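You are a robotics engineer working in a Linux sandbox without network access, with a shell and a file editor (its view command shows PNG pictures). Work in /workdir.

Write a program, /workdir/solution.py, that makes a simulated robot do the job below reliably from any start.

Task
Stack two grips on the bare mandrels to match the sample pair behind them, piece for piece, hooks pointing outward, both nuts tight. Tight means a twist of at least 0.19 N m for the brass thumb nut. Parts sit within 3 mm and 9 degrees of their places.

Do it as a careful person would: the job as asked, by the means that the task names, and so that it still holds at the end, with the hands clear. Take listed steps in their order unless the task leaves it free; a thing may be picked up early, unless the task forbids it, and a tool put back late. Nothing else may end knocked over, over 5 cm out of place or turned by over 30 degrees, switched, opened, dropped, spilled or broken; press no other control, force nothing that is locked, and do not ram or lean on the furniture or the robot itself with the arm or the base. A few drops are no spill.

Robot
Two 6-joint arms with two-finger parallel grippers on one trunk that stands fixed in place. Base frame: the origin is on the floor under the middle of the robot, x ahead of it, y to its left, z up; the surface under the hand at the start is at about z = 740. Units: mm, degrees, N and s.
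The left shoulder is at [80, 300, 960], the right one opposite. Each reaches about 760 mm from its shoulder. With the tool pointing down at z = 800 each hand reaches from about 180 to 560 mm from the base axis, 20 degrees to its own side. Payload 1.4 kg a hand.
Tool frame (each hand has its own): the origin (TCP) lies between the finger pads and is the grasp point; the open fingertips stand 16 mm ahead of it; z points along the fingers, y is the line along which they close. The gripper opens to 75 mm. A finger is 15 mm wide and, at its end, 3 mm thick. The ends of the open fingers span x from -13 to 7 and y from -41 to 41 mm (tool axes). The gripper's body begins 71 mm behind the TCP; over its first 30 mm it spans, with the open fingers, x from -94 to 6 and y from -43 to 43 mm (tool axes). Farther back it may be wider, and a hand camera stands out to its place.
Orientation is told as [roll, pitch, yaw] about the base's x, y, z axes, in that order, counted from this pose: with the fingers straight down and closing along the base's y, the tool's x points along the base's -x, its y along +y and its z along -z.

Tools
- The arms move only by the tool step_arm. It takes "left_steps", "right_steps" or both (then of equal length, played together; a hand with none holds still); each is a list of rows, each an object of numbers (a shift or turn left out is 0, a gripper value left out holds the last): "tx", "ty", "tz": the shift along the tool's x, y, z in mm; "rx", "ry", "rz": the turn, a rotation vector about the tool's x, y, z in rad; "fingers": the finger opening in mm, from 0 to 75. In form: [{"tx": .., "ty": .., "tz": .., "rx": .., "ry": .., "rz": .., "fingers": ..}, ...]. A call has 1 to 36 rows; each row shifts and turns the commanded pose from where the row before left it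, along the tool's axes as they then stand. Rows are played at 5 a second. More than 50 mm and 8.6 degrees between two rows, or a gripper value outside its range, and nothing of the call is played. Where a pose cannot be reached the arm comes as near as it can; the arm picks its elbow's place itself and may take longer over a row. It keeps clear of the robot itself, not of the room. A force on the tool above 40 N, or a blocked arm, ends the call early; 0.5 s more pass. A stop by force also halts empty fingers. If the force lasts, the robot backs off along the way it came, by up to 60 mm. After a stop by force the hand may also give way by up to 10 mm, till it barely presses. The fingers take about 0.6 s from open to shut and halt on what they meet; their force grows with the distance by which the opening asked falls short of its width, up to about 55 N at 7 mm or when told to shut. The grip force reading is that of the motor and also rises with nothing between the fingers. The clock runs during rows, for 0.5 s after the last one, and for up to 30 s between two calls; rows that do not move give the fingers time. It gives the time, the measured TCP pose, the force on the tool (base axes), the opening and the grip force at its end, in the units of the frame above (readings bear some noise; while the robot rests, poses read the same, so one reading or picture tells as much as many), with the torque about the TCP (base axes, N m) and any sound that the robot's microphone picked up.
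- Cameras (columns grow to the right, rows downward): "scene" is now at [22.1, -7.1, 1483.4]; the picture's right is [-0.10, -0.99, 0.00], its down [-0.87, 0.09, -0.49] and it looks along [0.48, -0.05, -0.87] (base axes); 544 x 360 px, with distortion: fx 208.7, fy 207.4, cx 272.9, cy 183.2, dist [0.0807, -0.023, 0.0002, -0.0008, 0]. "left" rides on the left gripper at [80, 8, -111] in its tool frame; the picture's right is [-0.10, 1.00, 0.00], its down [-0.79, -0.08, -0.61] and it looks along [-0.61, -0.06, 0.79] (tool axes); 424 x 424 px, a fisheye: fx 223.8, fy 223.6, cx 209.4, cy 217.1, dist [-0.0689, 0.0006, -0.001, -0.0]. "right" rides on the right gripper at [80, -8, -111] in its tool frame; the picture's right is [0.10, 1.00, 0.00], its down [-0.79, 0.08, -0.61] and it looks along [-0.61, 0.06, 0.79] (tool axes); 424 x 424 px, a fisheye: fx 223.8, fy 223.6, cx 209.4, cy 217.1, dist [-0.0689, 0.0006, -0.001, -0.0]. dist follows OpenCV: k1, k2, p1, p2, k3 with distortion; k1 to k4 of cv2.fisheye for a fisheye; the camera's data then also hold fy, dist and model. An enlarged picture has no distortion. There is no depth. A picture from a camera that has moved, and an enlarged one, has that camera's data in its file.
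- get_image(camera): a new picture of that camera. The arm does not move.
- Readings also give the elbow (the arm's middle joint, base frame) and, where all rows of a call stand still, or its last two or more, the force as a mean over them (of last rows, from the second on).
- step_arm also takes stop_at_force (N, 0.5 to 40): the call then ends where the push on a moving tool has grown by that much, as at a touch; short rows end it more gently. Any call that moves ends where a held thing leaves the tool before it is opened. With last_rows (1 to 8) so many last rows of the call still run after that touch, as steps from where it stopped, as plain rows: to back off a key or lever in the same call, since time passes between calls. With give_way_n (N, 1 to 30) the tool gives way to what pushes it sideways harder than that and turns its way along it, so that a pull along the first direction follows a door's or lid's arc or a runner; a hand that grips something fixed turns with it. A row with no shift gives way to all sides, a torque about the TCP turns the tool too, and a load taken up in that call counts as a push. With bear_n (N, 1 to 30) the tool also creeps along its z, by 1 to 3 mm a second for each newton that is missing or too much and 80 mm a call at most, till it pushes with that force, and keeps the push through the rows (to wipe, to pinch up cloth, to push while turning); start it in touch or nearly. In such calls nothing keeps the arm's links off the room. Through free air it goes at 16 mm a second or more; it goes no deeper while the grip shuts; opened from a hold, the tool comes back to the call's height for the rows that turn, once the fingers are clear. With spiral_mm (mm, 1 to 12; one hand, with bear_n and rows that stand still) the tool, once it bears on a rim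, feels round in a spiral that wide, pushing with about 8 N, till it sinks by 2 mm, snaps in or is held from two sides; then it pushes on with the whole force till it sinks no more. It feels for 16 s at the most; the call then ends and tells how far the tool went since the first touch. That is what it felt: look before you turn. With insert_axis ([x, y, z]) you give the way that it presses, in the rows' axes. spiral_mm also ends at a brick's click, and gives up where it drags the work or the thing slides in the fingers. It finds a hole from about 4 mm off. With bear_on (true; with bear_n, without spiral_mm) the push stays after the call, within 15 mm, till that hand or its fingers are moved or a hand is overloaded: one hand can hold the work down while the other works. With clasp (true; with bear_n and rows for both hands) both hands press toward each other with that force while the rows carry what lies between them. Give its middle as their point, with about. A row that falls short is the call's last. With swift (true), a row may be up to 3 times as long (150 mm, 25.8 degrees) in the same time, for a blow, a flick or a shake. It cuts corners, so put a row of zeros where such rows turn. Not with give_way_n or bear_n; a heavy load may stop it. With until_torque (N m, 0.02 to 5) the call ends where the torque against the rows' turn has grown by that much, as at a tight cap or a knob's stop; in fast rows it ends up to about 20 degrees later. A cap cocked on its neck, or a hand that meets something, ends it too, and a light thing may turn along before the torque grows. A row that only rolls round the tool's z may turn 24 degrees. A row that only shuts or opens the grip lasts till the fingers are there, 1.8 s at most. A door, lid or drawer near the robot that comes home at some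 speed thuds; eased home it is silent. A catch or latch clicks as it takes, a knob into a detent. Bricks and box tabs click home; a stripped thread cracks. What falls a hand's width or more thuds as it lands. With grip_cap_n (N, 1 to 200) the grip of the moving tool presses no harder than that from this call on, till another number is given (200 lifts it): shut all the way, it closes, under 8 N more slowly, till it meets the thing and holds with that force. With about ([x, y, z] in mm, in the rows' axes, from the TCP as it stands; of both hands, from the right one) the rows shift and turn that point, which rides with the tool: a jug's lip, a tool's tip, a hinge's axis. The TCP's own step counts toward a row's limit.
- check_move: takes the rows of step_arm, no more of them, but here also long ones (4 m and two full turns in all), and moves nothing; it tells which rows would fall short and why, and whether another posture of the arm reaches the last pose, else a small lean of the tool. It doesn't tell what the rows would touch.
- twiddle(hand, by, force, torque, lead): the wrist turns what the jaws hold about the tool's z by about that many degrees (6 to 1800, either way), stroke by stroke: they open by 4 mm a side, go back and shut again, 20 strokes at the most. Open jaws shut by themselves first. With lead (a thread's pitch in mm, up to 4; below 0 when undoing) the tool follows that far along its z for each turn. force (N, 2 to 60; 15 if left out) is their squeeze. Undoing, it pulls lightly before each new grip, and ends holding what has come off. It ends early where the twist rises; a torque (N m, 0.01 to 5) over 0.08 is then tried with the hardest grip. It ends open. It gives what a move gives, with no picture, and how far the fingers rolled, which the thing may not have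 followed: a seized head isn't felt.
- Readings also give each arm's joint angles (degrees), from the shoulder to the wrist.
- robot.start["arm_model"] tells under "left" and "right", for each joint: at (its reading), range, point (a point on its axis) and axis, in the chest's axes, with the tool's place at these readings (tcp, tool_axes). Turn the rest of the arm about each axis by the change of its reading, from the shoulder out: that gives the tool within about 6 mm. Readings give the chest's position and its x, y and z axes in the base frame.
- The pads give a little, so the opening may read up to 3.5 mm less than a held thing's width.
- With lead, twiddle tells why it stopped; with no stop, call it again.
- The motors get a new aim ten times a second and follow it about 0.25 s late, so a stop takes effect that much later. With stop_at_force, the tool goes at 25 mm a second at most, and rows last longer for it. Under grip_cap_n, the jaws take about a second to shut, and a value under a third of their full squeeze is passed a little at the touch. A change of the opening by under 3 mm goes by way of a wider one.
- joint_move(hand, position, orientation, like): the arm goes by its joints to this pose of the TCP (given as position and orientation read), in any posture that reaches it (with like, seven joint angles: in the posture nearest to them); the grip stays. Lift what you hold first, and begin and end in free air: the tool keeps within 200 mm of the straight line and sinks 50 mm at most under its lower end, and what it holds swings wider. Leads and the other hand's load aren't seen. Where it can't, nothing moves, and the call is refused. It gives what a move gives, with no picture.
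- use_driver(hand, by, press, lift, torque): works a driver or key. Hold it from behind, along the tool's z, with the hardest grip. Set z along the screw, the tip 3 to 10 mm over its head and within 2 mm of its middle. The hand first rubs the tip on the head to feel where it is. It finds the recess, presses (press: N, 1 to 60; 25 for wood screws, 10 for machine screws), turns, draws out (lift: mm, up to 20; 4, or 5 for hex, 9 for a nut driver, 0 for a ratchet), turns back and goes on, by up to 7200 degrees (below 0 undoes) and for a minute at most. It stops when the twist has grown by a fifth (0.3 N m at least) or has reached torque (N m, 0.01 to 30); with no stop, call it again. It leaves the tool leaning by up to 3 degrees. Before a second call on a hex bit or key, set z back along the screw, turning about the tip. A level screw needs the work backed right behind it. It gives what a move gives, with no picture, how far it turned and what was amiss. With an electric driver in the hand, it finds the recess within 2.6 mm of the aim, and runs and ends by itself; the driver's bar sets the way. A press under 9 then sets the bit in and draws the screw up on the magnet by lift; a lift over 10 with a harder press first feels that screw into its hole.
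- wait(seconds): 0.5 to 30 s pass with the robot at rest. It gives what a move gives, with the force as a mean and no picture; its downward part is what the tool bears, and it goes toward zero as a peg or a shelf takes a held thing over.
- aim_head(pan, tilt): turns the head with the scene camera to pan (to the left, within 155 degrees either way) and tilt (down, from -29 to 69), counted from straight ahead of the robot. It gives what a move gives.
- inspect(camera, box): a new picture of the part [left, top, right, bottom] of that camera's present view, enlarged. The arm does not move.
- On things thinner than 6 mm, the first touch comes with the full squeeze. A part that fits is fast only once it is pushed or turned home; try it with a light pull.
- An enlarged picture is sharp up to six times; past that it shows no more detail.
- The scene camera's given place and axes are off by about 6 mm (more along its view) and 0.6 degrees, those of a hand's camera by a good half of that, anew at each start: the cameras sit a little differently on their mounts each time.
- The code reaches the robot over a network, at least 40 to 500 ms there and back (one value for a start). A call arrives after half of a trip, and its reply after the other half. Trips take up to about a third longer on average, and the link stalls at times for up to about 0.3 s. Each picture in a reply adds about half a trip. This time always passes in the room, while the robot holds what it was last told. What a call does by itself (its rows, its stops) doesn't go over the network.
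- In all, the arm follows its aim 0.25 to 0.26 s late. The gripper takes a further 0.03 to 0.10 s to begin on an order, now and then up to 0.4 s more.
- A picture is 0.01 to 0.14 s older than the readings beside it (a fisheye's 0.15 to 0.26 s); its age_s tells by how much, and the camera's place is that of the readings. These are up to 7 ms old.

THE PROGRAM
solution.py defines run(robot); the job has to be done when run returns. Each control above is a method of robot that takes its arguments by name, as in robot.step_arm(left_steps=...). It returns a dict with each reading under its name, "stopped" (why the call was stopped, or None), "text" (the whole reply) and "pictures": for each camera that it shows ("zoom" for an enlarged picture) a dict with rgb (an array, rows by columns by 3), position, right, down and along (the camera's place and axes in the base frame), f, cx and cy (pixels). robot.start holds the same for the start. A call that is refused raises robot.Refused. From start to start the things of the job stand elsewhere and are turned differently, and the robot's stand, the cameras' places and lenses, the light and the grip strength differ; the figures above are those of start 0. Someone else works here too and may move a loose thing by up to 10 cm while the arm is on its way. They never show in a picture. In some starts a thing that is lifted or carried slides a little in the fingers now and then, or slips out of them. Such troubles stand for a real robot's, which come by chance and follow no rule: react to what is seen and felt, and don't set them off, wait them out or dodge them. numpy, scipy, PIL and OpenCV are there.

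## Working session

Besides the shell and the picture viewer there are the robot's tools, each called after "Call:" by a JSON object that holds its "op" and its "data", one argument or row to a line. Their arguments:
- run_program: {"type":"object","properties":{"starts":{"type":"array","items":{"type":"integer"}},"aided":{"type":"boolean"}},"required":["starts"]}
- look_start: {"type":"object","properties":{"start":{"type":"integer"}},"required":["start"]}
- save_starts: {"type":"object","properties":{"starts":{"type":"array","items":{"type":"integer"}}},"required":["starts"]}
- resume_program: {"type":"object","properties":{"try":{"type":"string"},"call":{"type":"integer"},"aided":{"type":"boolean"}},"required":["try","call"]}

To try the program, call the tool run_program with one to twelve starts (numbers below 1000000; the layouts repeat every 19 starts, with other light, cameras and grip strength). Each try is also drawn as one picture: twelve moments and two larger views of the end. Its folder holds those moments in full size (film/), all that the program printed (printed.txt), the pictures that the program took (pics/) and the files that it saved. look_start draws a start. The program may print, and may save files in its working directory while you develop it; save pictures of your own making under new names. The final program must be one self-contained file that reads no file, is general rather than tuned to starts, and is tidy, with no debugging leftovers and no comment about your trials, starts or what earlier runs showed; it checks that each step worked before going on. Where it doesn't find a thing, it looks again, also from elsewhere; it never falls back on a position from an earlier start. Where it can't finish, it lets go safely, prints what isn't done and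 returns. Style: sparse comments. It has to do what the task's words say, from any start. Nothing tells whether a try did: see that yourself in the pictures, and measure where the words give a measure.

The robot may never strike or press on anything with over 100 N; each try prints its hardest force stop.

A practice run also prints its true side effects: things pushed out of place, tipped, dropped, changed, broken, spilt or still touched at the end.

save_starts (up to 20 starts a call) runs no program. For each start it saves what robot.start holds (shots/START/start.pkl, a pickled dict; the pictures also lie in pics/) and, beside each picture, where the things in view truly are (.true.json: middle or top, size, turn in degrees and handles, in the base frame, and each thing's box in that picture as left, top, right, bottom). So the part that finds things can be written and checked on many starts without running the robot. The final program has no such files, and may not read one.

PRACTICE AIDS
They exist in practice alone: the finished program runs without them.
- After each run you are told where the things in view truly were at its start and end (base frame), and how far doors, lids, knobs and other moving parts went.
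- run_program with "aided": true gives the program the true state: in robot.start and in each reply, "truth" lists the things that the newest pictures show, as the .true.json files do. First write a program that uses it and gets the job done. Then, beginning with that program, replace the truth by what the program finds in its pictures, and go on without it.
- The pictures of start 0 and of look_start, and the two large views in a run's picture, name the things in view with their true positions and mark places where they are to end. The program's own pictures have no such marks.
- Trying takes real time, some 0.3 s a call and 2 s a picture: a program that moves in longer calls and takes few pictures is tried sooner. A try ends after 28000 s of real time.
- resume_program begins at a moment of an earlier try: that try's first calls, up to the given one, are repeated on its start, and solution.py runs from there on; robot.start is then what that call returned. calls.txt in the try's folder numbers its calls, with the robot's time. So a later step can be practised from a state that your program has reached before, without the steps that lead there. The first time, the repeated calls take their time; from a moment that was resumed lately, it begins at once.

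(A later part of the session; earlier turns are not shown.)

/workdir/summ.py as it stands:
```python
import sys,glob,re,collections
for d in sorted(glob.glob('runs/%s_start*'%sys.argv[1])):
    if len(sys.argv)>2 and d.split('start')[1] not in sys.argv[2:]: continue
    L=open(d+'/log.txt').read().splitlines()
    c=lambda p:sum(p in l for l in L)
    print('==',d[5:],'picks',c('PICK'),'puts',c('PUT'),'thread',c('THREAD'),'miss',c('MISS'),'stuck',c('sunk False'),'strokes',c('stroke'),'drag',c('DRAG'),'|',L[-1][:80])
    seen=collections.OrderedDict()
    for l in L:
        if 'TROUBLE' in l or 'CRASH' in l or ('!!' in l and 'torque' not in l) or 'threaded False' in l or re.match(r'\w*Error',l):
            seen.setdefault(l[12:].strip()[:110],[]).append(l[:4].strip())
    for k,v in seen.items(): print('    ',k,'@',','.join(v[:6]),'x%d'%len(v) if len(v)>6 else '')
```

Call:
{"op": "run_program", "data": {
  "starts": [29,32,33,35,36,39,43,40,41,42],
  "aided": true
}}

```text
start 29: the program ran to its end; ended at 1834 s after 945 calls; force stops 0; side effects: none; picture: runs/029_start29/film.png
truly, at the start (base frame, mm): brass ferrule middle [599.0, 227.0, 748.0], turned -68.0 degrees; black horn ring middle [567.0, -236.0, 744.0], turned 108.0 degrees; white bone ring middle [350.0, 171.0, 744.0], turned 106.0 degrees; dark grip block middle [334.0, -76.0, 760.0], turned -10.0 degrees; white bone ring middle [462.0, -228.0, 744.0], turned -94.0 degrees; black horn ring middle [461.0, 296.0, 744.0], turned -8.0 degrees; dark hooked pommel middle [422.0, 70.0, 756.0], turned 77.0 degrees; brass end ring middle [290.0, -262.0, 744.0], turned -39.0 degrees; steel ferrule middle [682.0, 239.0, 748.0], turned 68.0 degrees; red resin ring middle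 [530.0, -349.0, 744.0], turned -105.0 degrees; pale grip block middle [543.0, 370.0, 754.0], turned 5.0 degrees; black horn ring middle [613.0, -22.0, 744.0], turned 21.0 degrees; pale grip block middle [455.0, 180.0, 754.0], turned 0.0 degrees; red resin ring middle [580.0, 68.0, 744.0], turned -177.0 degrees; pale hooked pommel middle [283.0, 261.0, 756.0], turned 22.0 degrees; brass thumb nut middle [644.0, -279.0, 746.0], turned -122.0 degrees
truly, at the end (base frame, mm): brass ferrule middle [495.0, 110.0, 764.0], turned -90.0 degrees; black horn ring middle [495.0, -10.0, 812.0], turned -91.0 degrees; white bone ring middle [495.0, 110.0, 784.0], turned 88.0 degrees; dark grip block middle [495.0, 110.0, 808.0], turned -91.0 degrees; white bone ring middle [495.0, 110.0, 832.0], turned -92.0 degrees; black horn ring middle [495.0, 110.0, 776.0], turned -90.0 degrees; dark hooked pommel middle [496.0, 122.0, 860.0], turned 86.0 degrees; brass end ring middle [495.0, 111.0, 880.0], turned -97.0 degrees; steel ferrule middle [495.0, -10.0, 764.0], turned 90.0 degrees; red resin ring middle [495.0, -10.0, 776.0], turned -90.0 degrees; pale grip block middle [495.0, -10.0, 794.0], turned -90.0 degrees; black horn ring middle [495.0, 110.0, 840.0], turned 88.0 degrees; pale grip block middle [495.0, -10.0, 830.0], turned 89.0 degrees; red resin ring middle [495.0, -10.0, 848.0], turned 89.0 degrees; pale hooked pommel middle [495.0, -22.0, 868.0], turned -88.0 degrees; brass thumb nut middle [495.0, 110.0, 890.0], turned -125.0 degrees

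start 32: the program ran to its end; ended at 2029 s after 987 calls; force stops 0; side effects: none; picture: runs/029_start32/film.png
truly, at the start (base frame, mm): brass ferrule middle [649.0, 405.0, 748.0], turned 123.0 degrees; black horn ring middle [443.0, -155.0, 744.0], turned 172.0 degrees; white bone ring middle [426.0, 356.0, 744.0], turned -10.0 degrees; dark grip block middle [626.0, -88.0, 760.0], turned 2.0 degrees; white bone ring middle [498.0, -475.0, 744.0], turned 61.0 degrees; black horn ring middle [460.0, 218.0, 744.0], turned -116.0 degrees; dark hooked pommel middle [509.0, 435.0, 756.0], turned -55.0 degrees; brass end ring middle [777.0, -189.0, 744.0], turned -53.0 degrees; steel ferrule middle [406.0, 254.0, 748.0], turned 1.0 degrees; red resin ring middle [472.0, -284.0, 744.0], turned 48.0 degrees; pale grip block middle [469.0, 283.0, 754.0], turned 145.0 degrees; black horn ring middle [381.0, 54.0, 744.0], turned 106.0 degrees; pale grip block middle [540.0, 172.0, 754.0], turned 119.0 degrees; red resin ring middle [350.0, -262.0, 744.0], turned -59.0 degrees; pale hooked pommel middle [604.0, 281.0, 756.0], turned 165.0 degrees; brass thumb nut middle [633.0, -263.0, 746.0], turned -2.0 degrees
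truly, at the end (base frame, mm): brass ferrule middle [495.0, 60.0, 764.0], turned -90.0 degrees; black horn ring middle [495.0, 60.0, 840.0], turned 89.0 degrees; white bone ring middle [495.0, 60.0, 784.0], turned -90.0 degrees; dark grip block middle [495.0, 60.0, 808.0], turned -91.0 degrees; white bone ring middle [495.0, 60.0, 832.0], turned 89.0 degrees; black horn ring middle [495.0, 60.0, 776.0], turned 89.0 degrees; dark hooked pommel middle [495.0, 72.0, 860.0], turned 89.0 degrees; brass end ring middle [495.0, 60.0, 880.0], turned -94.0 degrees; steel ferrule middle [495.0, -60.0, 764.0], turned -90.0 degrees; red resin ring middle [495.0, -60.0, 776.0], turned 90.0 degrees; pale grip block middle [495.0, -60.0, 794.0], turned 88.0 degrees; black horn ring middle [495.0, -60.0, 812.0], turned 90.0 degrees; pale grip block middle [495.0, -60.0, 830.0], turned 90.0 degrees; red resin ring middle [495.0, -60.0, 848.0], turned 90.0 degrees; pale hooked pommel middle [496.0, -72.0, 868.0], turned -87.0 degrees; brass thumb nut middle [495.0, 60.0, 890.0], turned 14.0 degrees

start 33: the program ran to its end; ended at 1768 s after 786 calls; force stops 0; side effects: none; picture: runs/029_start33/film.png
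truly, at the start (base frame, mm): brass ferrule middle [388.0, 285.0, 748.0], turned 166.0 degrees; black horn ring middle [387.0, -74.0, 744.0], turned 37.0 degrees; white bone ring middle [609.0, 101.0, 744.0], turned -157.0 degrees; dark grip block middle [376.0, -252.0, 760.0], turned 131.0 degrees; white bone ring middle [335.0, -152.0, 744.0], turned -118.0 degrees; black horn ring middle [534.0, 515.0, 744.0], turned -104.0 degrees; dark hooked pommel middle [610.0, -97.0, 756.0], turned -141.0 degrees; brass end ring middle [547.0, 134.0, 744.0], turned -117.0 degrees; steel ferrule middle [374.0, 78.0, 748.0], turned -71.0 degrees; red resin ring middle [485.0, -88.0, 744.0], turned 68.0 degrees; pale grip block middle [353.0, 437.0, 754.0], turned 82.0 degrees; black horn ring middle [477.0, -237.0, 744.0], turned 29.0 degrees; pale grip block middle [741.0, 249.0, 754.0], turned 117.0 degrees; red resin ring middle [507.0, -410.0, 744.0], turned 60.0 degrees; pale hooked pommel middle [514.0, 363.0, 756.0], turned -101.0 degrees; brass thumb nut middle [634.0, -251.0, 746.0], turned -92.0 degrees
truly, at the end (base frame, mm): brass ferrule middle [495.0, 110.0, 764.0], turned 90.0 degrees; black horn ring middle [495.0, -10.0, 812.0], turned 89.0 degrees; white bone ring middle [495.0, 110.0, 784.0], turned 90.0 degrees; dark grip block middle [495.0, 110.0, 808.0], turned 90.0 degrees; white bone ring middle [412.0, -214.0, 744.0], turned -125.0 degrees; black horn ring middle [495.0, 110.0, 776.0], turned 90.0 degrees; dark hooked pommel middle [610.0, -97.0, 756.0], turned -141.0 degrees; brass end ring middle [547.0, 134.0, 744.0], turned -117.0 degrees; steel ferrule middle [495.0, -10.0, 764.0], turned -90.0 degrees; red resin ring middle [495.0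, -10.0, 848.0], turned 93.0 degrees; pale grip block middle [495.0, -10.0, 794.0], turned -90.0 degrees; black horn ring middle [477.0, -237.0, 744.0], turned 29.0 degrees; pale grip block middle [495.0, -10.0, 830.0], turned 90.0 degrees; red resin ring middle [495.0, -10.0, 776.0], turned 90.0 degrees; pale hooked pommel middle [496.0, -22.0, 868.0], turned -87.0 degrees; brass thumb nut middle [495.0, -10.0, 890.0], turned -68.0 degrees

start 35: the program ran to its end; ended at 2228 s after 987 calls; force stops 0; side effects: none; picture: runs/029_start35/film.png
truly, at the start (base frame, mm): brass ferrule middle [542.0, 451.0, 748.0], turned -128.0 degrees; black horn ring middle [417.0, 194.0, 744.0], turned 139.0 degrees; white bone ring middle [618.0, 24.0, 744.0], turned 108.0 degrees; dark grip block middle [388.0, -39.0, 760.0], turned 38.0 degrees; white bone ring middle [602.0, -265.0, 744.0], turned 146.0 degrees; black horn ring middle [400.0, 285.0, 744.0], turned -35.0 degrees; dark hooked pommel middle [376.0, 553.0, 756.0], turned 178.0 degrees; brass end ring middle [493.0, -148.0, 744.0], turned -161.0 degrees; steel ferrule middle [413.0, 106.0, 748.0], turned 108.0 degrees; red resin ring middle [512.0, -68.0, 744.0], turned -101.0 degrees; pale grip block middle [334.0, 355.0, 754.0], turned 143.0 degrees; black horn ring middle [346.0, 104.0, 744.0], turned 44.0 degrees; pale grip block middle [546.0, 283.0, 754.0], turned -173.0 degrees; red resin ring middle [307.0, -91.0, 744.0], turned -39.0 degrees; pale hooked pommel middle [489.0, 360.0, 756.0], turned -89.0 degrees; brass thumb nut middle [382.0, -282.0, 746.0], turned -97.0 degrees
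truly, at the end (base frame, mm): brass ferrule middle [495.0, 160.0, 764.0], turned 90.0 degrees; black horn ring middle [495.0, 160.0, 840.0], turned 90.0 degrees; white bone ring middle [495.0, 160.0, 832.0], turned 90.0 degrees; dark grip block middle [495.0, 160.0, 808.0], turned -90.0 degrees; white bone ring middle [495.0, 160.0, 784.0], turned -90.0 degrees; black horn ring middle [495.0, 160.0, 776.0], turned -90.0 degrees; dark hooked pommel middle [495.0, 172.0, 860.0], turned 90.0 degrees; brass end ring middle [496.0, 160.0, 880.0], turned -91.0 degrees; steel ferrule middle [495.0, 40.0, 764.0], turned 90.0 degrees; red resin ring middle [495.0, 40.0, 776.0], turned -89.0 degrees; pale grip block middle [495.0, 40.0, 830.0], turned 88.0 degrees; black horn ring middle [495.0, 40.0, 812.0], turned 90.0 degrees; pale grip block middle [495.0, 40.0, 794.0], turned 90.0 degrees; red resin ring middle [495.0, 40.0, 848.0], turned -90.0 degrees; pale hooked pommel middle [494.0, 28.0, 868.0], turned -93.0 degrees; brass thumb nut middle [495.0, 40.0, 890.0], turned 61.0 degrees

start 36: the program ran to its end; ended at 2411 s after 1068 calls; force stops 0; side effects: none; picture: runs/029_start36/film.png
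truly, at the start (base frame, mm): brass ferrule middle [270.0, 164.0, 748.0], turned -7.0 degrees; black horn ring middle [631.0, 158.0, 744.0], turned 161.0 degrees; white bone ring middle [564.0, 22.0, 744.0], turned -14.0 degrees; dark grip block middle [596.0, -333.0, 760.0], turned 31.0 degrees; white bone ring middle [403.0, -56.0, 744.0], turned 52.0 degrees; black horn ring middle [707.0, 226.0, 744.0], turned 97.0 degrees; dark hooked pommel middle [555.0, 138.0, 756.0], turned 83.0 degrees; brass end ring middle [720.0, -226.0, 744.0], turned 155.0 degrees; steel ferrule middle [449.0, 390.0, 748.0], turned -144.0 degrees; red resin ring middle [518.0, -119.0, 744.0], turned -70.0 degrees; pale grip block middle [465.0, 482.0, 754.0], turned 81.0 degrees; black horn ring middle [294.0, -196.0, 744.0], turned 163.0 degrees; pale grip block middle [560.0, 328.0, 754.0], turned -63.0 degrees; red resin ring middle [456.0, -196.0, 744.0], turned -29.0 degrees; pale hooked pommel middle [573.0, 243.0, 756.0], turned -132.0 degrees; brass thumb nut middle [575.0, -238.0, 746.0], turned -61.0 degrees
truly, at the end (base frame, mm): brass ferrule middle [495.0, 110.0, 764.0], turned -90.0 degrees; black horn ring middle [495.0, -10.0, 812.0], turned 89.0 degrees; white bone ring middle [495.0, 110.0, 832.0], turned -91.0 degrees; dark grip block middle [495.0, 110.0, 808.0], turned 89.0 degrees; white bone ring middle [495.0, 110.0, 784.0], turned 89.0 degrees; black horn ring middle [495.0, 110.0, 840.0], turned 87.0 degrees; dark hooked pommel middle [496.0, 122.0, 860.0], turned 86.0 degrees; brass end ring middle [495.0, 111.0, 880.0], turned 81.0 degrees; steel ferrule middle [495.0, -10.0, 764.0], turned 88.0 degrees; red resin ring middle [495.0, -10.0,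 848.0], turned -92.0 degrees; pale grip block middle [495.0, -9.0, 794.0], turned -90.0 degrees; black horn ring middle [495.0, 111.0, 776.0], turned -90.0 degrees; pale grip block middle [495.0, -10.0, 830.0], turned -91.0 degrees; red resin ring middle [495.0, -10.0, 776.0], turned 90.0 degrees; pale hooked pommel middle [495.0, -22.0, 868.0], turned -93.0 degrees; brass thumb nut middle [495.0, -10.0, 890.0], turned 169.0 degrees

start 39: the program ran to its end; ended at 1546 s after 697 calls; force stops 0; side effects: gr nut b is still touched; picture: runs/029_start39/film.png
truly, at the start (base frame, mm): brass ferrule middle [270.0, 704.0, 748.0], turned 173.0 degrees; black horn ring middle [306.0, 244.0, 744.0], turned 35.0 degrees; white bone ring middle [583.0, 362.0, 744.0], turned -55.0 degrees; dark grip block middle [452.0, 116.0, 760.0], turned 105.0 degrees; white bone ring middle [297.0, -25.0, 744.0], turned -166.0 degrees; black horn ring middle [392.0, 578.0, 744.0], turned -92.0 degrees; dark hooked pommel middle [275.0, 471.0, 756.0], turned 80.0 degrees; brass end ring middle [497.0, -137.0, 744.0], turned -12.0 degrees; steel ferrule middle [333.0, 321.0, 748.0], turned -172.0 degrees; red resin ring middle [315.0, 99.0, 744.0], turned 42.0 degrees; pale grip block middle [473.0, 464.0, 754.0], turned 3.0 degrees; black horn ring middle [554.0, 248.0, 744.0], turned -39.0 degrees; pale grip block middle [504.0, 368.0, 754.0], turned -92.0 degrees; red resin ring middle [662.0, 105.0, 744.0], turned 80.0 degrees; pale hooked pommel middle [461.0, 619.0, 756.0], turned 145.0 degrees; brass thumb nut middle [394.0, 71.0, 746.0], turned -91.0 degrees
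truly, at the end (base frame, mm): brass ferrule middle [445.0, 360.0, 764.0], turned -90.0 degrees; dark grip block middle [445.0, 360.0, 808.0], turned -90.0 degrees; white bone ring middle [445.0, 360.0, 832.0], turned -90.0 degrees; black horn ring middle [445.0, 240.0, 812.0], turned 91.0 degrees; dark hooked pommel middle [445.0, 373.0, 860.0], turned 90.0 degrees; brass end ring middle [445.0, 360.0, 880.0], turned -91.0 degrees; steel ferrule middle [445.0, 240.0, 764.0], turned 90.0 degrees; red resin ring middle [445.0, 240.0, 776.0], turned -89.0 degrees; pale grip block middle [445.0, 240.0, 794.0], turned -90.0 degrees; pale grip block middle [445.0, 240.0, 830.0], turned 90.0 degrees; red resin ring middle [445.0, 240.0, 848.0], turned 89.0 degrees; pale hooked pommel middle [445.0, 228.0, 868.0], turned -91.0 degrees; brass thumb nut middle [445.0, 360.0, 890.0], turned 120.0 degrees; brass thumb nut middle [4.0, 624.0, 960.0], turned 178.0 degrees

start 43: the program ran to its end; ended at 2225 s after 1076 calls; force stops 0; side effects: none; picture: runs/029_start43/film.png
truly, at the start (base frame, mm): brass ferrule middle [328.0, 225.0, 748.0], turned -109.0 degrees; black horn ring middle [459.0, -186.0, 744.0], turned -77.0 degrees; white bone ring middle [417.0, 393.0, 744.0], turned 66.0 degrees; dark grip block middle [544.0, -226.0, 760.0], turned 51.0 degrees; white bone ring middle [657.0, -157.0, 744.0], turned 143.0 degrees; black horn ring middle [552.0, 63.0, 744.0], turned 168.0 degrees; dark hooked pommel middle [740.0, 324.0, 756.0], turned -89.0 degrees; brass end ring middle [551.0, -150.0, 744.0], turned 115.0 degrees; steel ferrule middle [392.0, 72.0, 748.0], turned 113.0 degrees; red resin ring middle [360.0,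 9.0, 744.0], turned 18.0 degrees; pale grip block middle [281.0, 6.0, 754.0], turned -2.0 degrees; black horn ring middle [359.0, -261.0, 744.0], turned -22.0 degrees; pale grip block middle [525.0, 136.0, 754.0], turned 101.0 degrees; red resin ring middle [514.0, -383.0, 744.0], turned 175.0 degrees; pale hooked pommel middle [625.0, 63.0, 756.0], turned -8.0 degrees; brass thumb nut middle [592.0, -358.0, 746.0], turned 156.0 degrees
truly, at the end (base frame, mm): brass ferrule middle [495.0, 60.0, 764.0], turned 89.0 degrees; black horn ring middle [495.0, 60.0, 840.0], turned 88.0 degrees; white bone ring middle [495.0, 60.0, 784.0], turned -91.0 degrees; dark grip block middle [495.0, 60.0, 808.0], turned 89.0 degrees; white bone ring middle [495.0, 60.0, 832.0], turned 88.0 degrees; black horn ring middle [495.0, 60.0, 776.0], turned 89.0 degrees; dark hooked pommel middle [496.0, 72.0, 860.0], turned 86.0 degrees; brass end ring middle [495.0, 61.0, 880.0], turned 81.0 degrees; steel ferrule middle [495.0, -60.0, 764.0], turned 90.0 degrees; red resin ring middle [495.0, -60.0, 848.0], turned 89.0 degrees; pale grip block middle [495.0, -60.0, 794.0], turned 90.0 degrees; black horn ring middle [495.0, -60.0, 812.0], turned 90.0 degrees; pale grip block middle [495.0, -60.0, 830.0], turned 89.0 degrees; red resin ring middle [495.0, -60.0, 776.0], turned -90.0 degrees; pale hooked pommel middle [495.0, -72.0, 868.0], turned -89.0 degrees; brass thumb nut middle [495.0, -60.0, 890.0], turned 53.0 degrees

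start 40: the program ran to its end; ended at 294 s after 118 calls; force stops 0; side effects: gr b6 is still touched; picture: runs/029_start40/film.png
truly, at the start (base frame, mm): brass ferrule middle [494.0, -150.0, 748.0], turned 10.0 degrees; black horn ring middle [595.0, -192.0, 744.0], turned 175.0 degrees; white bone ring middle [487.0, 175.0, 744.0], turned -179.0 degrees; dark grip block middle [413.0, 8.0, 760.0], turned 10.0 degrees; white bone ring middle [650.0, -128.0, 744.0], turned 69.0 degrees; black horn ring middle [476.0, 335.0, 744.0], turned -24.0 degrees; dark hooked pommel middle [358.0, 270.0, 756.0], turned -157.0 degrees; brass end ring middle [634.0, -387.0, 744.0], turned 97.0 degrees; steel ferrule middle [351.0, -4.0, 748.0], turned -73.0 degrees; red resin ring middle [600.0, 22.0, 744.0], turned -95.0 degrees; pale grip block middle [530.0, 254.0, 754.0], turned -19.0 degrees; black horn ring middle [315.0, -231.0, 744.0], turned -107.0 degrees; pale grip block middle [575.0, -62.0, 754.0], turned -177.0 degrees; red resin ring middle [299.0, -114.0, 744.0], turned 179.0 degrees; pale hooked pommel middle [561.0, 177.0, 756.0], turned -115.0 degrees; brass thumb nut middle [415.0, -385.0, 746.0], turned -103.0 degrees
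truly, at the end (base frame, mm): brass ferrule middle [389.0, -167.0, 748.0], turned -28.0 degrees; black horn ring middle [595.0, -192.0, 744.0], turned 175.0 degrees; white bone ring middle [487.0, 175.0, 744.0], turned -179.0 degrees; dark grip block middle [318.0, 27.0, 756.0], turned -6.0 degrees; white bone ring middle [650.0, -128.0, 744.0], turned 69.0 degrees; black horn ring middle [476.0, 335.0, 744.0], turned -24.0 degrees; dark hooked pommel middle [514.0, 434.0, 756.0], turned -155.0 degrees; brass end ring middle [634.0, -387.0, 744.0], turned 97.0 degrees; steel ferrule middle [282.0, 45.0, 748.0], turned 95.0 degrees; red resin ring middle [600.0, 22.0, 744.0], turned -95.0 degrees; pale grip block middle [530.0, 254.0, 754.0], turned -19.0 degrees; black horn ring middle [315.0, -231.0, 744.0], turned -107.0 degrees; pale grip block middle [575.0, -62.0, 754.0], turned -177.0 degrees; red resin ring middle [299.0, -114.0, 744.0], turned 179.0 degrees; pale hooked pommel middle [561.0, 176.0, 756.0], turned -122.0 degrees; brass thumb nut middle [465.0, -285.0, 746.0], turned 96.0 degrees

start 41: the program ran to its end; ended at 213 s after 77 calls; force stops 0; side effects: none; picture: runs/029_start41/film.png
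truly, at the start (base frame, mm): brass ferrule middle [480.0, 327.0, 748.0], turned -134.0 degrees; black horn ring middle [598.0, -328.0, 744.0], turned -4.0 degrees; white bone ring middle [287.0, 253.0, 744.0], turned -46.0 degrees; dark grip block middle [311.0, -324.0, 760.0], turned -66.0 degrees; white bone ring middle [260.0, -137.0, 744.0], turned -91.0 degrees; black horn ring middle [491.0, 394.0, 744.0], turned 149.0 degrees; dark hooked pommel middle [355.0, 148.0, 756.0], turned -78.0 degrees; brass end ring middle [702.0, -253.0, 744.0], turned 25.0 degrees; steel ferrule middle [626.0, 348.0, 748.0], turned -33.0 degrees; red resin ring middle [386.0, 17.0, 744.0], turned 23.0 degrees; pale grip block middle [557.0, 325.0, 754.0], turned 101.0 degrees; black horn ring middle [607.0, -96.0, 744.0], turned -43.0 degrees; pale grip block middle [640.0, 235.0, 754.0], turned 53.0 degrees; red resin ring middle [585.0, 34.0, 744.0], turned -46.0 degrees; pale hooked pommel middle [559.0, 158.0, 756.0], turned 43.0 degrees; brass thumb nut middle [508.0, -199.0, 746.0], turned -52.0 degrees
truly, at the end (base frame, mm): brass ferrule middle [480.0, 327.0, 748.0], turned -134.0 degrees; black horn ring middle [598.0, -328.0, 744.0], turned -4.0 degrees; white bone ring middle [287.0, 253.0, 744.0], turned -46.0 degrees; dark grip block middle [269.0, 34.0, 756.0], turned -131.0 degrees; white bone ring middle [260.0, -137.0, 744.0], turned -91.0 degrees; black horn ring middle [491.0, 394.0, 744.0], turned 149.0 degrees; dark hooked pommel middle [390.0, 517.0, 756.0], turned 116.0 degrees; brass end ring middle [702.0, -253.0, 744.0], turned 25.0 degrees; steel ferrule middle [626.0, 348.0, 748.0], turned -33.0 degrees; red resin ring middle [386.0,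 17.0, 744.0], turned 23.0 degrees; pale grip block middle [557.0, 325.0, 754.0], turned 101.0 degrees; black horn ring middle [607.0, -96.0, 744.0], turned -43.0 degrees; pale grip block middle [640.0, 235.0, 754.0], turned 53.0 degrees; red resin ring middle [585.0, 34.0, 744.0], turned -46.0 degrees; pale hooked pommel middle [333.0, 80.0, 756.0], turned -84.0 degrees; brass thumb nut middle [508.0, -199.0, 746.0], turned -52.0 degrees

start 42: the program ran to its end; ended at 160 s after 55 calls; force stops 0; side effects: none; picture: runs/029_start42/film.png
truly, at the start (base frame, mm): brass ferrule middle [641.0, 139.0, 748.0], turned -162.0 degrees; black horn ring middle [597.0, -72.0, 744.0], turned -33.0 degrees; white bone ring middle [486.0, 277.0, 744.0], turned 124.0 degrees; dark grip block middle [548.0, -264.0, 760.0], turned -50.0 degrees; white bone ring middle [417.0, -9.0, 744.0], turned -11.0 degrees; black horn ring middle [570.0, 146.0, 744.0], turned -118.0 degrees; dark hooked pommel middle [357.0, 146.0, 756.0], turned 148.0 degrees; brass end ring middle [501.0, -97.0, 744.0], turned 175.0 degrees; steel ferrule middle [615.0, 507.0, 748.0], turned -14.0 degrees; red resin ring middle [550.0, 71.0, 744.0], turned -175.0 degrees; pale grip block middle [397.0, 307.0, 754.0], turned -20.0 degrees; black horn ring middle [630.0, -145.0, 744.0], turned 124.0 degrees; pale grip block middle [438.0, 199.0, 754.0], turned 3.0 degrees; red resin ring middle [336.0, -338.0, 744.0], turned 112.0 degrees; pale hooked pommel middle [626.0, 241.0, 756.0], turned 60.0 degrees; brass thumb nut middle [538.0, -345.0, 746.0], turned -71.0 degrees
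truly, at the end (base frame, mm): brass ferrule middle [641.0, 139.0, 748.0], turned -162.0 degrees; black horn ring middle [597.0, -72.0, 744.0], turned -33.0 degrees; white bone ring middle [486.0, 277.0, 744.0], turned 124.0 degrees; dark grip block middle [335.0, 228.0, 756.0], turned 110.0 degrees; white bone ring middle [417.0, -9.0, 744.0], turned -11.0 degrees; black horn ring middle [570.0, 146.0, 744.0], turned -118.0 degrees; dark hooked pommel middle [360.0, 151.0, 756.0], turned 126.0 degrees; brass end ring middle [501.0, -97.0, 744.0], turned 175.0 degrees; steel ferrule middle [615.0, 507.0, 748.0], turned -14.0 degrees; red resin ring middle [550.0, 71.0, 744.0], turned -175.0 degrees; pale grip block middle [397.0, 307.0, 754.0], turned -20.0 degrees; black horn ring middle [630.0, -145.0, 744.0], turned 124.0 degrees; pale grip block middle [438.0, 199.0, 754.0], turned 3.0 degrees; red resin ring middle [336.0, -338.0, 744.0], turned 112.0 degrees; pale hooked pommel middle [626.0, 241.0, 756.0], turned 60.0 degrees; brass thumb nut middle [538.0, -345.0, 746.0], turned -71.0 degrees
```

```bash
cd /workdir && ls runs | tail -20 && python3 summ.py 029 && grep TQ runs/029*/log.txt
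```

```text
027_start29
027_start30
027_start31
027_start33
027_start34
027_start35
028_start29
028_start30
028_start31
028_start35
029_start29
029_start32
029_start33
029_start35
029_start36
029_start39
029_start40
029_start41
029_start42
029_start43
== 029_start29 picks 28 puts 10 thread 17 miss 4 stuck 0 strokes 37 drag 0 |  945 1833.5 END real 1792 [(9, True), (8, True)]
     TROUBLE the white ring is not where it was @ 124 
== 029_start32 picks 29 puts 10 thread 17 miss 8 stuck 0 strokes 49 drag 1 |  987 2028.6 END real 1809 [(9, True), (8, True)]
     !! None stopped in row 4 (left hand): the held thing left the tool; the commanded pose is now the measured one @ 784 
     TROUBLE the left arm stopped: stopped in row 4 (left hand): the held thing left the tool; the commanded pose i @ 784 
== 029_start33 picks 19 puts 3 thread 12 miss 5 stuck 0 strokes 21 drag 2 |  786 1752.5 END real 2084 [(3, False), (8, True)]
     TROUBLE the brass ring is not where it was @ 31,43,55 
     TROUBLE the white ring is not where it was @ 117 
     TROUBLE the dark long block is not on its mandrel @ 232 
     TROUBLE the dark long block is not where it was @ 628,720 
     TROUBLE the next piece is not to be seen @ 638,646,654,662,670,678 x18
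== 029_start35 picks 22 puts 4 thread 17 miss 3 stuck 0 strokes 73 drag 0 |  987 2228.0 END real 2008 [(9, True), (8, True)]
     TROUBLE the steel ferrule is not where it was @ 169 
     !! None stopped in row 14 (left hand): the held thing left the tool; the commanded pose is now the measured on @ 892 
     !! None stopped in row 22 (left hand): the held thing left the tool; the commanded pose is now the measured on @ 900 
     !! None stopped in row 13 (left hand): the held thing left the tool; the commanded pose is now the measured on @ 919 
     !! None stopped in row 19 (left hand): the held thing left the tool; the commanded pose is now the measured on @ 973 
== 029_start36 picks 26 puts 8 thread 17 miss 9 stuck 0 strokes 56 drag 0 | 1068 2410.4 END real 2177 [(9, True), (8, True)]
     !! None stopped in row 6 (left hand): the held thing left the tool; the commanded pose is now the measured one @ 207 
     TROUBLE the left arm stopped: stopped in row 6 (left hand): the held thing left the tool; the commanded pose i @ 207 
     !! None stopped in row 15 (right hand): the held thing left the tool; the commanded pose is now the measured o @ 593 
     !! None stopped in row 13 (right hand): the held thing left the tool; the commanded pose is now the measured o @ 625 
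     !! None stopped in row 14 (right hand): the held thing left the tool; the commanded pose is now the measured o @ 648 
== 029_start39 picks 22 puts 28 thread 17 miss 6 stuck 0 strokes 18 drag 0 |  697 1545.6 END real 1441 [(9, True), (7, False)]
     TROUBLE the pale short block is not where it was @ 140 
     threaded False @ 671 
     TROUBLE no room to put the brass nut down @ 671,672,673,674,675,676 x24
== 029_start40 picks 7 puts 0 thread 0 miss 0 stuck 0 strokes 0 drag 0 | 
     !! None stopped in row 12 (right hand): the held thing left the tool; the commanded pose is now the measured o @ 99 
     TROUBLE the right arm stopped: stopped in row 12 (right hand): the held thing left the tool; the commanded pos @ 99 
     CRASH Traceback (most recent call last): @ 118 
     list.remove(x): x not in list @ Valu 
== 029_start41 picks 4 puts 0 thread 0 miss 0 stuck 0 strokes 0 drag 0 | 
     !! None stopped in row 36 (left hand): the held thing left the tool; the commanded pose is now the measured on @ 63 
     TROUBLE the left arm stopped: stopped in row 36 (left hand): the held thing left the tool; the commanded pose  @ 63 
     CRASH Traceback (most recent call last): @ 77 
     list.remove(x): x not in list @ Valu 
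== 029_start42 picks 3 puts 0 thread 0 miss 0 stuck 0 strokes 0 drag 0 | 
     TROUBLE the dark pommel is not where it was @ 43 
     CRASH Traceback (most recent call last): @ 55 
     list.remove(x): x not in list @ Valu 
== 029_start43 picks 27 puts 10 thread 17 miss 7 stuck 0 strokes 54 drag 1 | 1076 2224.9 END real 1983 [(9, True), (8, True)]
     !! None stopped in row 20 (right hand): the held thing left the tool; the commanded pose is now the measured o @ 527 
     !! None stopped in row 13 (right hand): the held thing left the tool; the commanded pose is now the measured o @ 532 
     !! None stopped in row 14 (left hand): the held thing left the tool; the commanded pose is now the measured on @ 1030,1037 
runs/029_start29/log.txt: 662 1323.4 TQ 0.0/-0.02/- 0.2/0.11/- 0.8/0.09/- 1.4/0.20/- 2.0/0.11/- 2.7/0.36/- 3.7/0.27/- 4.3/0.24/- 5.4/0.28/- 6.2/0.32/- 7.2/0.56/- 8.0/0.63/- 9.0/0.40/- 10.0/0.48/- 11.2/0.49/-
runs/029_start29/log.txt: 939 1819.9 TQ 0.0/-0.01/- 0.2/0.13/- 0.3/0.28/- 0.8/0.28/- 1.7/0.42/- 2.2/0.36/- 3.4/0.36/- 4.2/0.41/- 4.9/0.40/- 6.2/0.40/- 6.9/0.47/- 8.0/0.46/- 8.8/0.62/- 9.8/0.46/- 10.7/0.51/-
runs/029_start32/log.txt: 502 1060.4 TQ -0.2/-0.03/- -0.2/0.28/- 0.0/0.23/- 0.6/0.24/- 1.2/0.27/- 2.1/0.29/- 3.1/0.21/- 4.0/0.29/- 5.2/0.25/- 6.5/0.21/- 7.3/0.24/- 8.7/0.31/- 9.6/0.28/- 10.7/0.25/- 11.3/0.23/-
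runs/029_start32/log.txt: 981 2014.3 TQ 0.0/-0.02/- 0.2/0.14/- 0.6/0.25/- 1.0/0.28/- 2.0/0.31/- 2.9/0.30/- 3.9/0.33/- 4.9/0.31/- 5.7/0.32/- 6.6/0.38/- 7.6/0.54/- 8.4/0.33/- 9.4/0.38/- 10.1/0.52/- 11.2/0.39/-
runs/029_start33/log.txt: 620 1277.8 TQ -0.5/0.07/- -0.3/0.14/- 0.3/0.17/- 0.7/0.26/- 1.3/0.21/- 2.0/0.48/- 3.1/0.30/- 4.1/0.32/- 4.8/0.35/- 6.0/0.41/- 6.9/0.33/- 7.9/0.57/- 8.6/0.34/- 9.6/0.37/- 10.7/0.66/-
runs/029_start35/log.txt: 552 1132.1 TQ 0.0/-0.11/- 0.1/0.14/- 0.2/0.30/- 0.6/0.60/- 1.4/0.59/- 2.3/0.29/- 3.0/0.33/- 3.7/0.43/- 4.8/0.32/- 5.6/0.46/- 6.6/0.46/- 7.4/0.46/- 8.2/0.48/- 8.8/0.86/-
runs/029_start36/log.txt: 701 1591.8 TQ 0.0/0.04/- 0.0/0.16/- 0.2/0.36/- 0.5/0.73/-
runs/029_start36/log.txt:1062 2394.9 TQ 0.0/0.00/- 0.2/0.13/- 0.2/0.42/- 0.3/0.40/- 0.5/0.75/-
runs/029_start39/log.txt: 580 1298.1 TQ 0.0/0.00/- 0.3/0.18/- 0.1/0.28/- 0.5/0.37/- 1.1/0.43/- 2.1/0.46/- 2.6/0.51/- 3.5/0.50/- 4.0/0.61/- 4.9/0.71/-
runs/029_start43/log.txt: 643 1334.2 TQ -0.1/-0.08/- -0.1/-0.03/- 0.0/0.51/- 0.2/0.49/- 1.1/0.34/- 1.7/0.42/- 2.8/0.32/- 4.2/0.32/- 5.3/0.35/- 6.4/0.33/- 7.0/0.50/- 8.1/0.31/- 9.0/0.33/- 9.8/0.59/- 10.3/0.46/-
runs/029_start43/log.txt:1070 2210.6 TQ 0.0/0.02/- 0.1/0.25/- 0.1/0.28/- 0.3/0.44/- 0.8/0.56/- 1.7/0.55/- 2.5/0.51/- 3.0/0.89/-
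```

```bash
cd /workdir && wc -l src/*.py && cat mk.sh && cat lg.sh && cat summ.py
```

```text
   142 src/a_geom.py
    37 src/b_cam.py
   140 src/c_shape.py
   199 src/d_fit.py
    68 src/e_scene.py
   163 src/e_things.py
   229 src/f_arm.py
   140 src/g_room.py
   279 src/h_plan.py
   118 src/i_bench.py
   278 src/j_hand.py
   130 src/k_job.py
    33 src/x_base.py
    25 src/x_cal.py
    15 src/x_chk.py
    37 src/x_close.py
    98 src/x_dev.py
    22 src/x_drop.py
    58 src/x_exp.py
    34 src/x_four.py
    23 src/x_fric.py
     6 src/x_go.py
    23 src/x_grip.py
     9 src/x_hand.py
    95 src/x_lib.py
    26 src/x_log.py
    21 src/x_nut.py
   117 src/x_one.py
    23 src/x_survey.py
    39 src/x_three.py
    13 src/x_tq.py
    43 src/x_two.py
    13 src/x_wrist.py
  2696 total
#!/bin/bash
cd /workdir; cat src/[a-w]_*.py $(for f in "$@"; do echo src/x_$f.py; done) > solution.py; python3 -m py_compile solution.py && wc -l solution.py
python3 smoke.py
#!/bin/bash
# lg.sh run start from to [all]
awk -v a=$3 -v b=$4 '$1+0>=a && $1+0<=b' runs/$1_start$2/log.txt | { if [ -z "$5" ]; then grep -v -E " play | corr "; else cat; fi; } | sed -E 's/ Q .*//; s/ +/ /g; s/\[ /[/g; s/^ ?([0-9]+) [0-9.]+/\1/; s/array//g; s/; the commanded.*//' | cut -c1-${W:-120}
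import sys,glob,re,collections
for d in sorted(glob.glob('runs/%s_start*'%sys.argv[1])):
    if len(sys.argv)>2 and d.split('start')[1] not in sys.argv[2:]: continue
    L=open(d+'/log.txt').read().splitlines()
    c=lambda p:sum(p in l for l in L)
    print('==',d[5:],'picks',c('PICK'),'puts',c('PUT'),'thread',c('THREAD'),'miss',c('MISS'),'stuck',c('sunk False'),'strokes',c('stroke'),'drag',c('DRAG'),'|',L[-1][:80])
    seen=collections.OrderedDict()
    for l in L:
        if 'TROUBLE' in l or 'CRASH' in l or ('!!' in l and 'torque' not in l) or 'threaded False' in l or re.match(r'\w*Error',l):
            seen.setdefault(l[12:].strip()[:110],[]).append(l[:4].strip())
    for k,v in seen.items(): print('    ',k,'@',','.join(v[:6]),'x%d'%len(v) if len(v)>6 else '')
```

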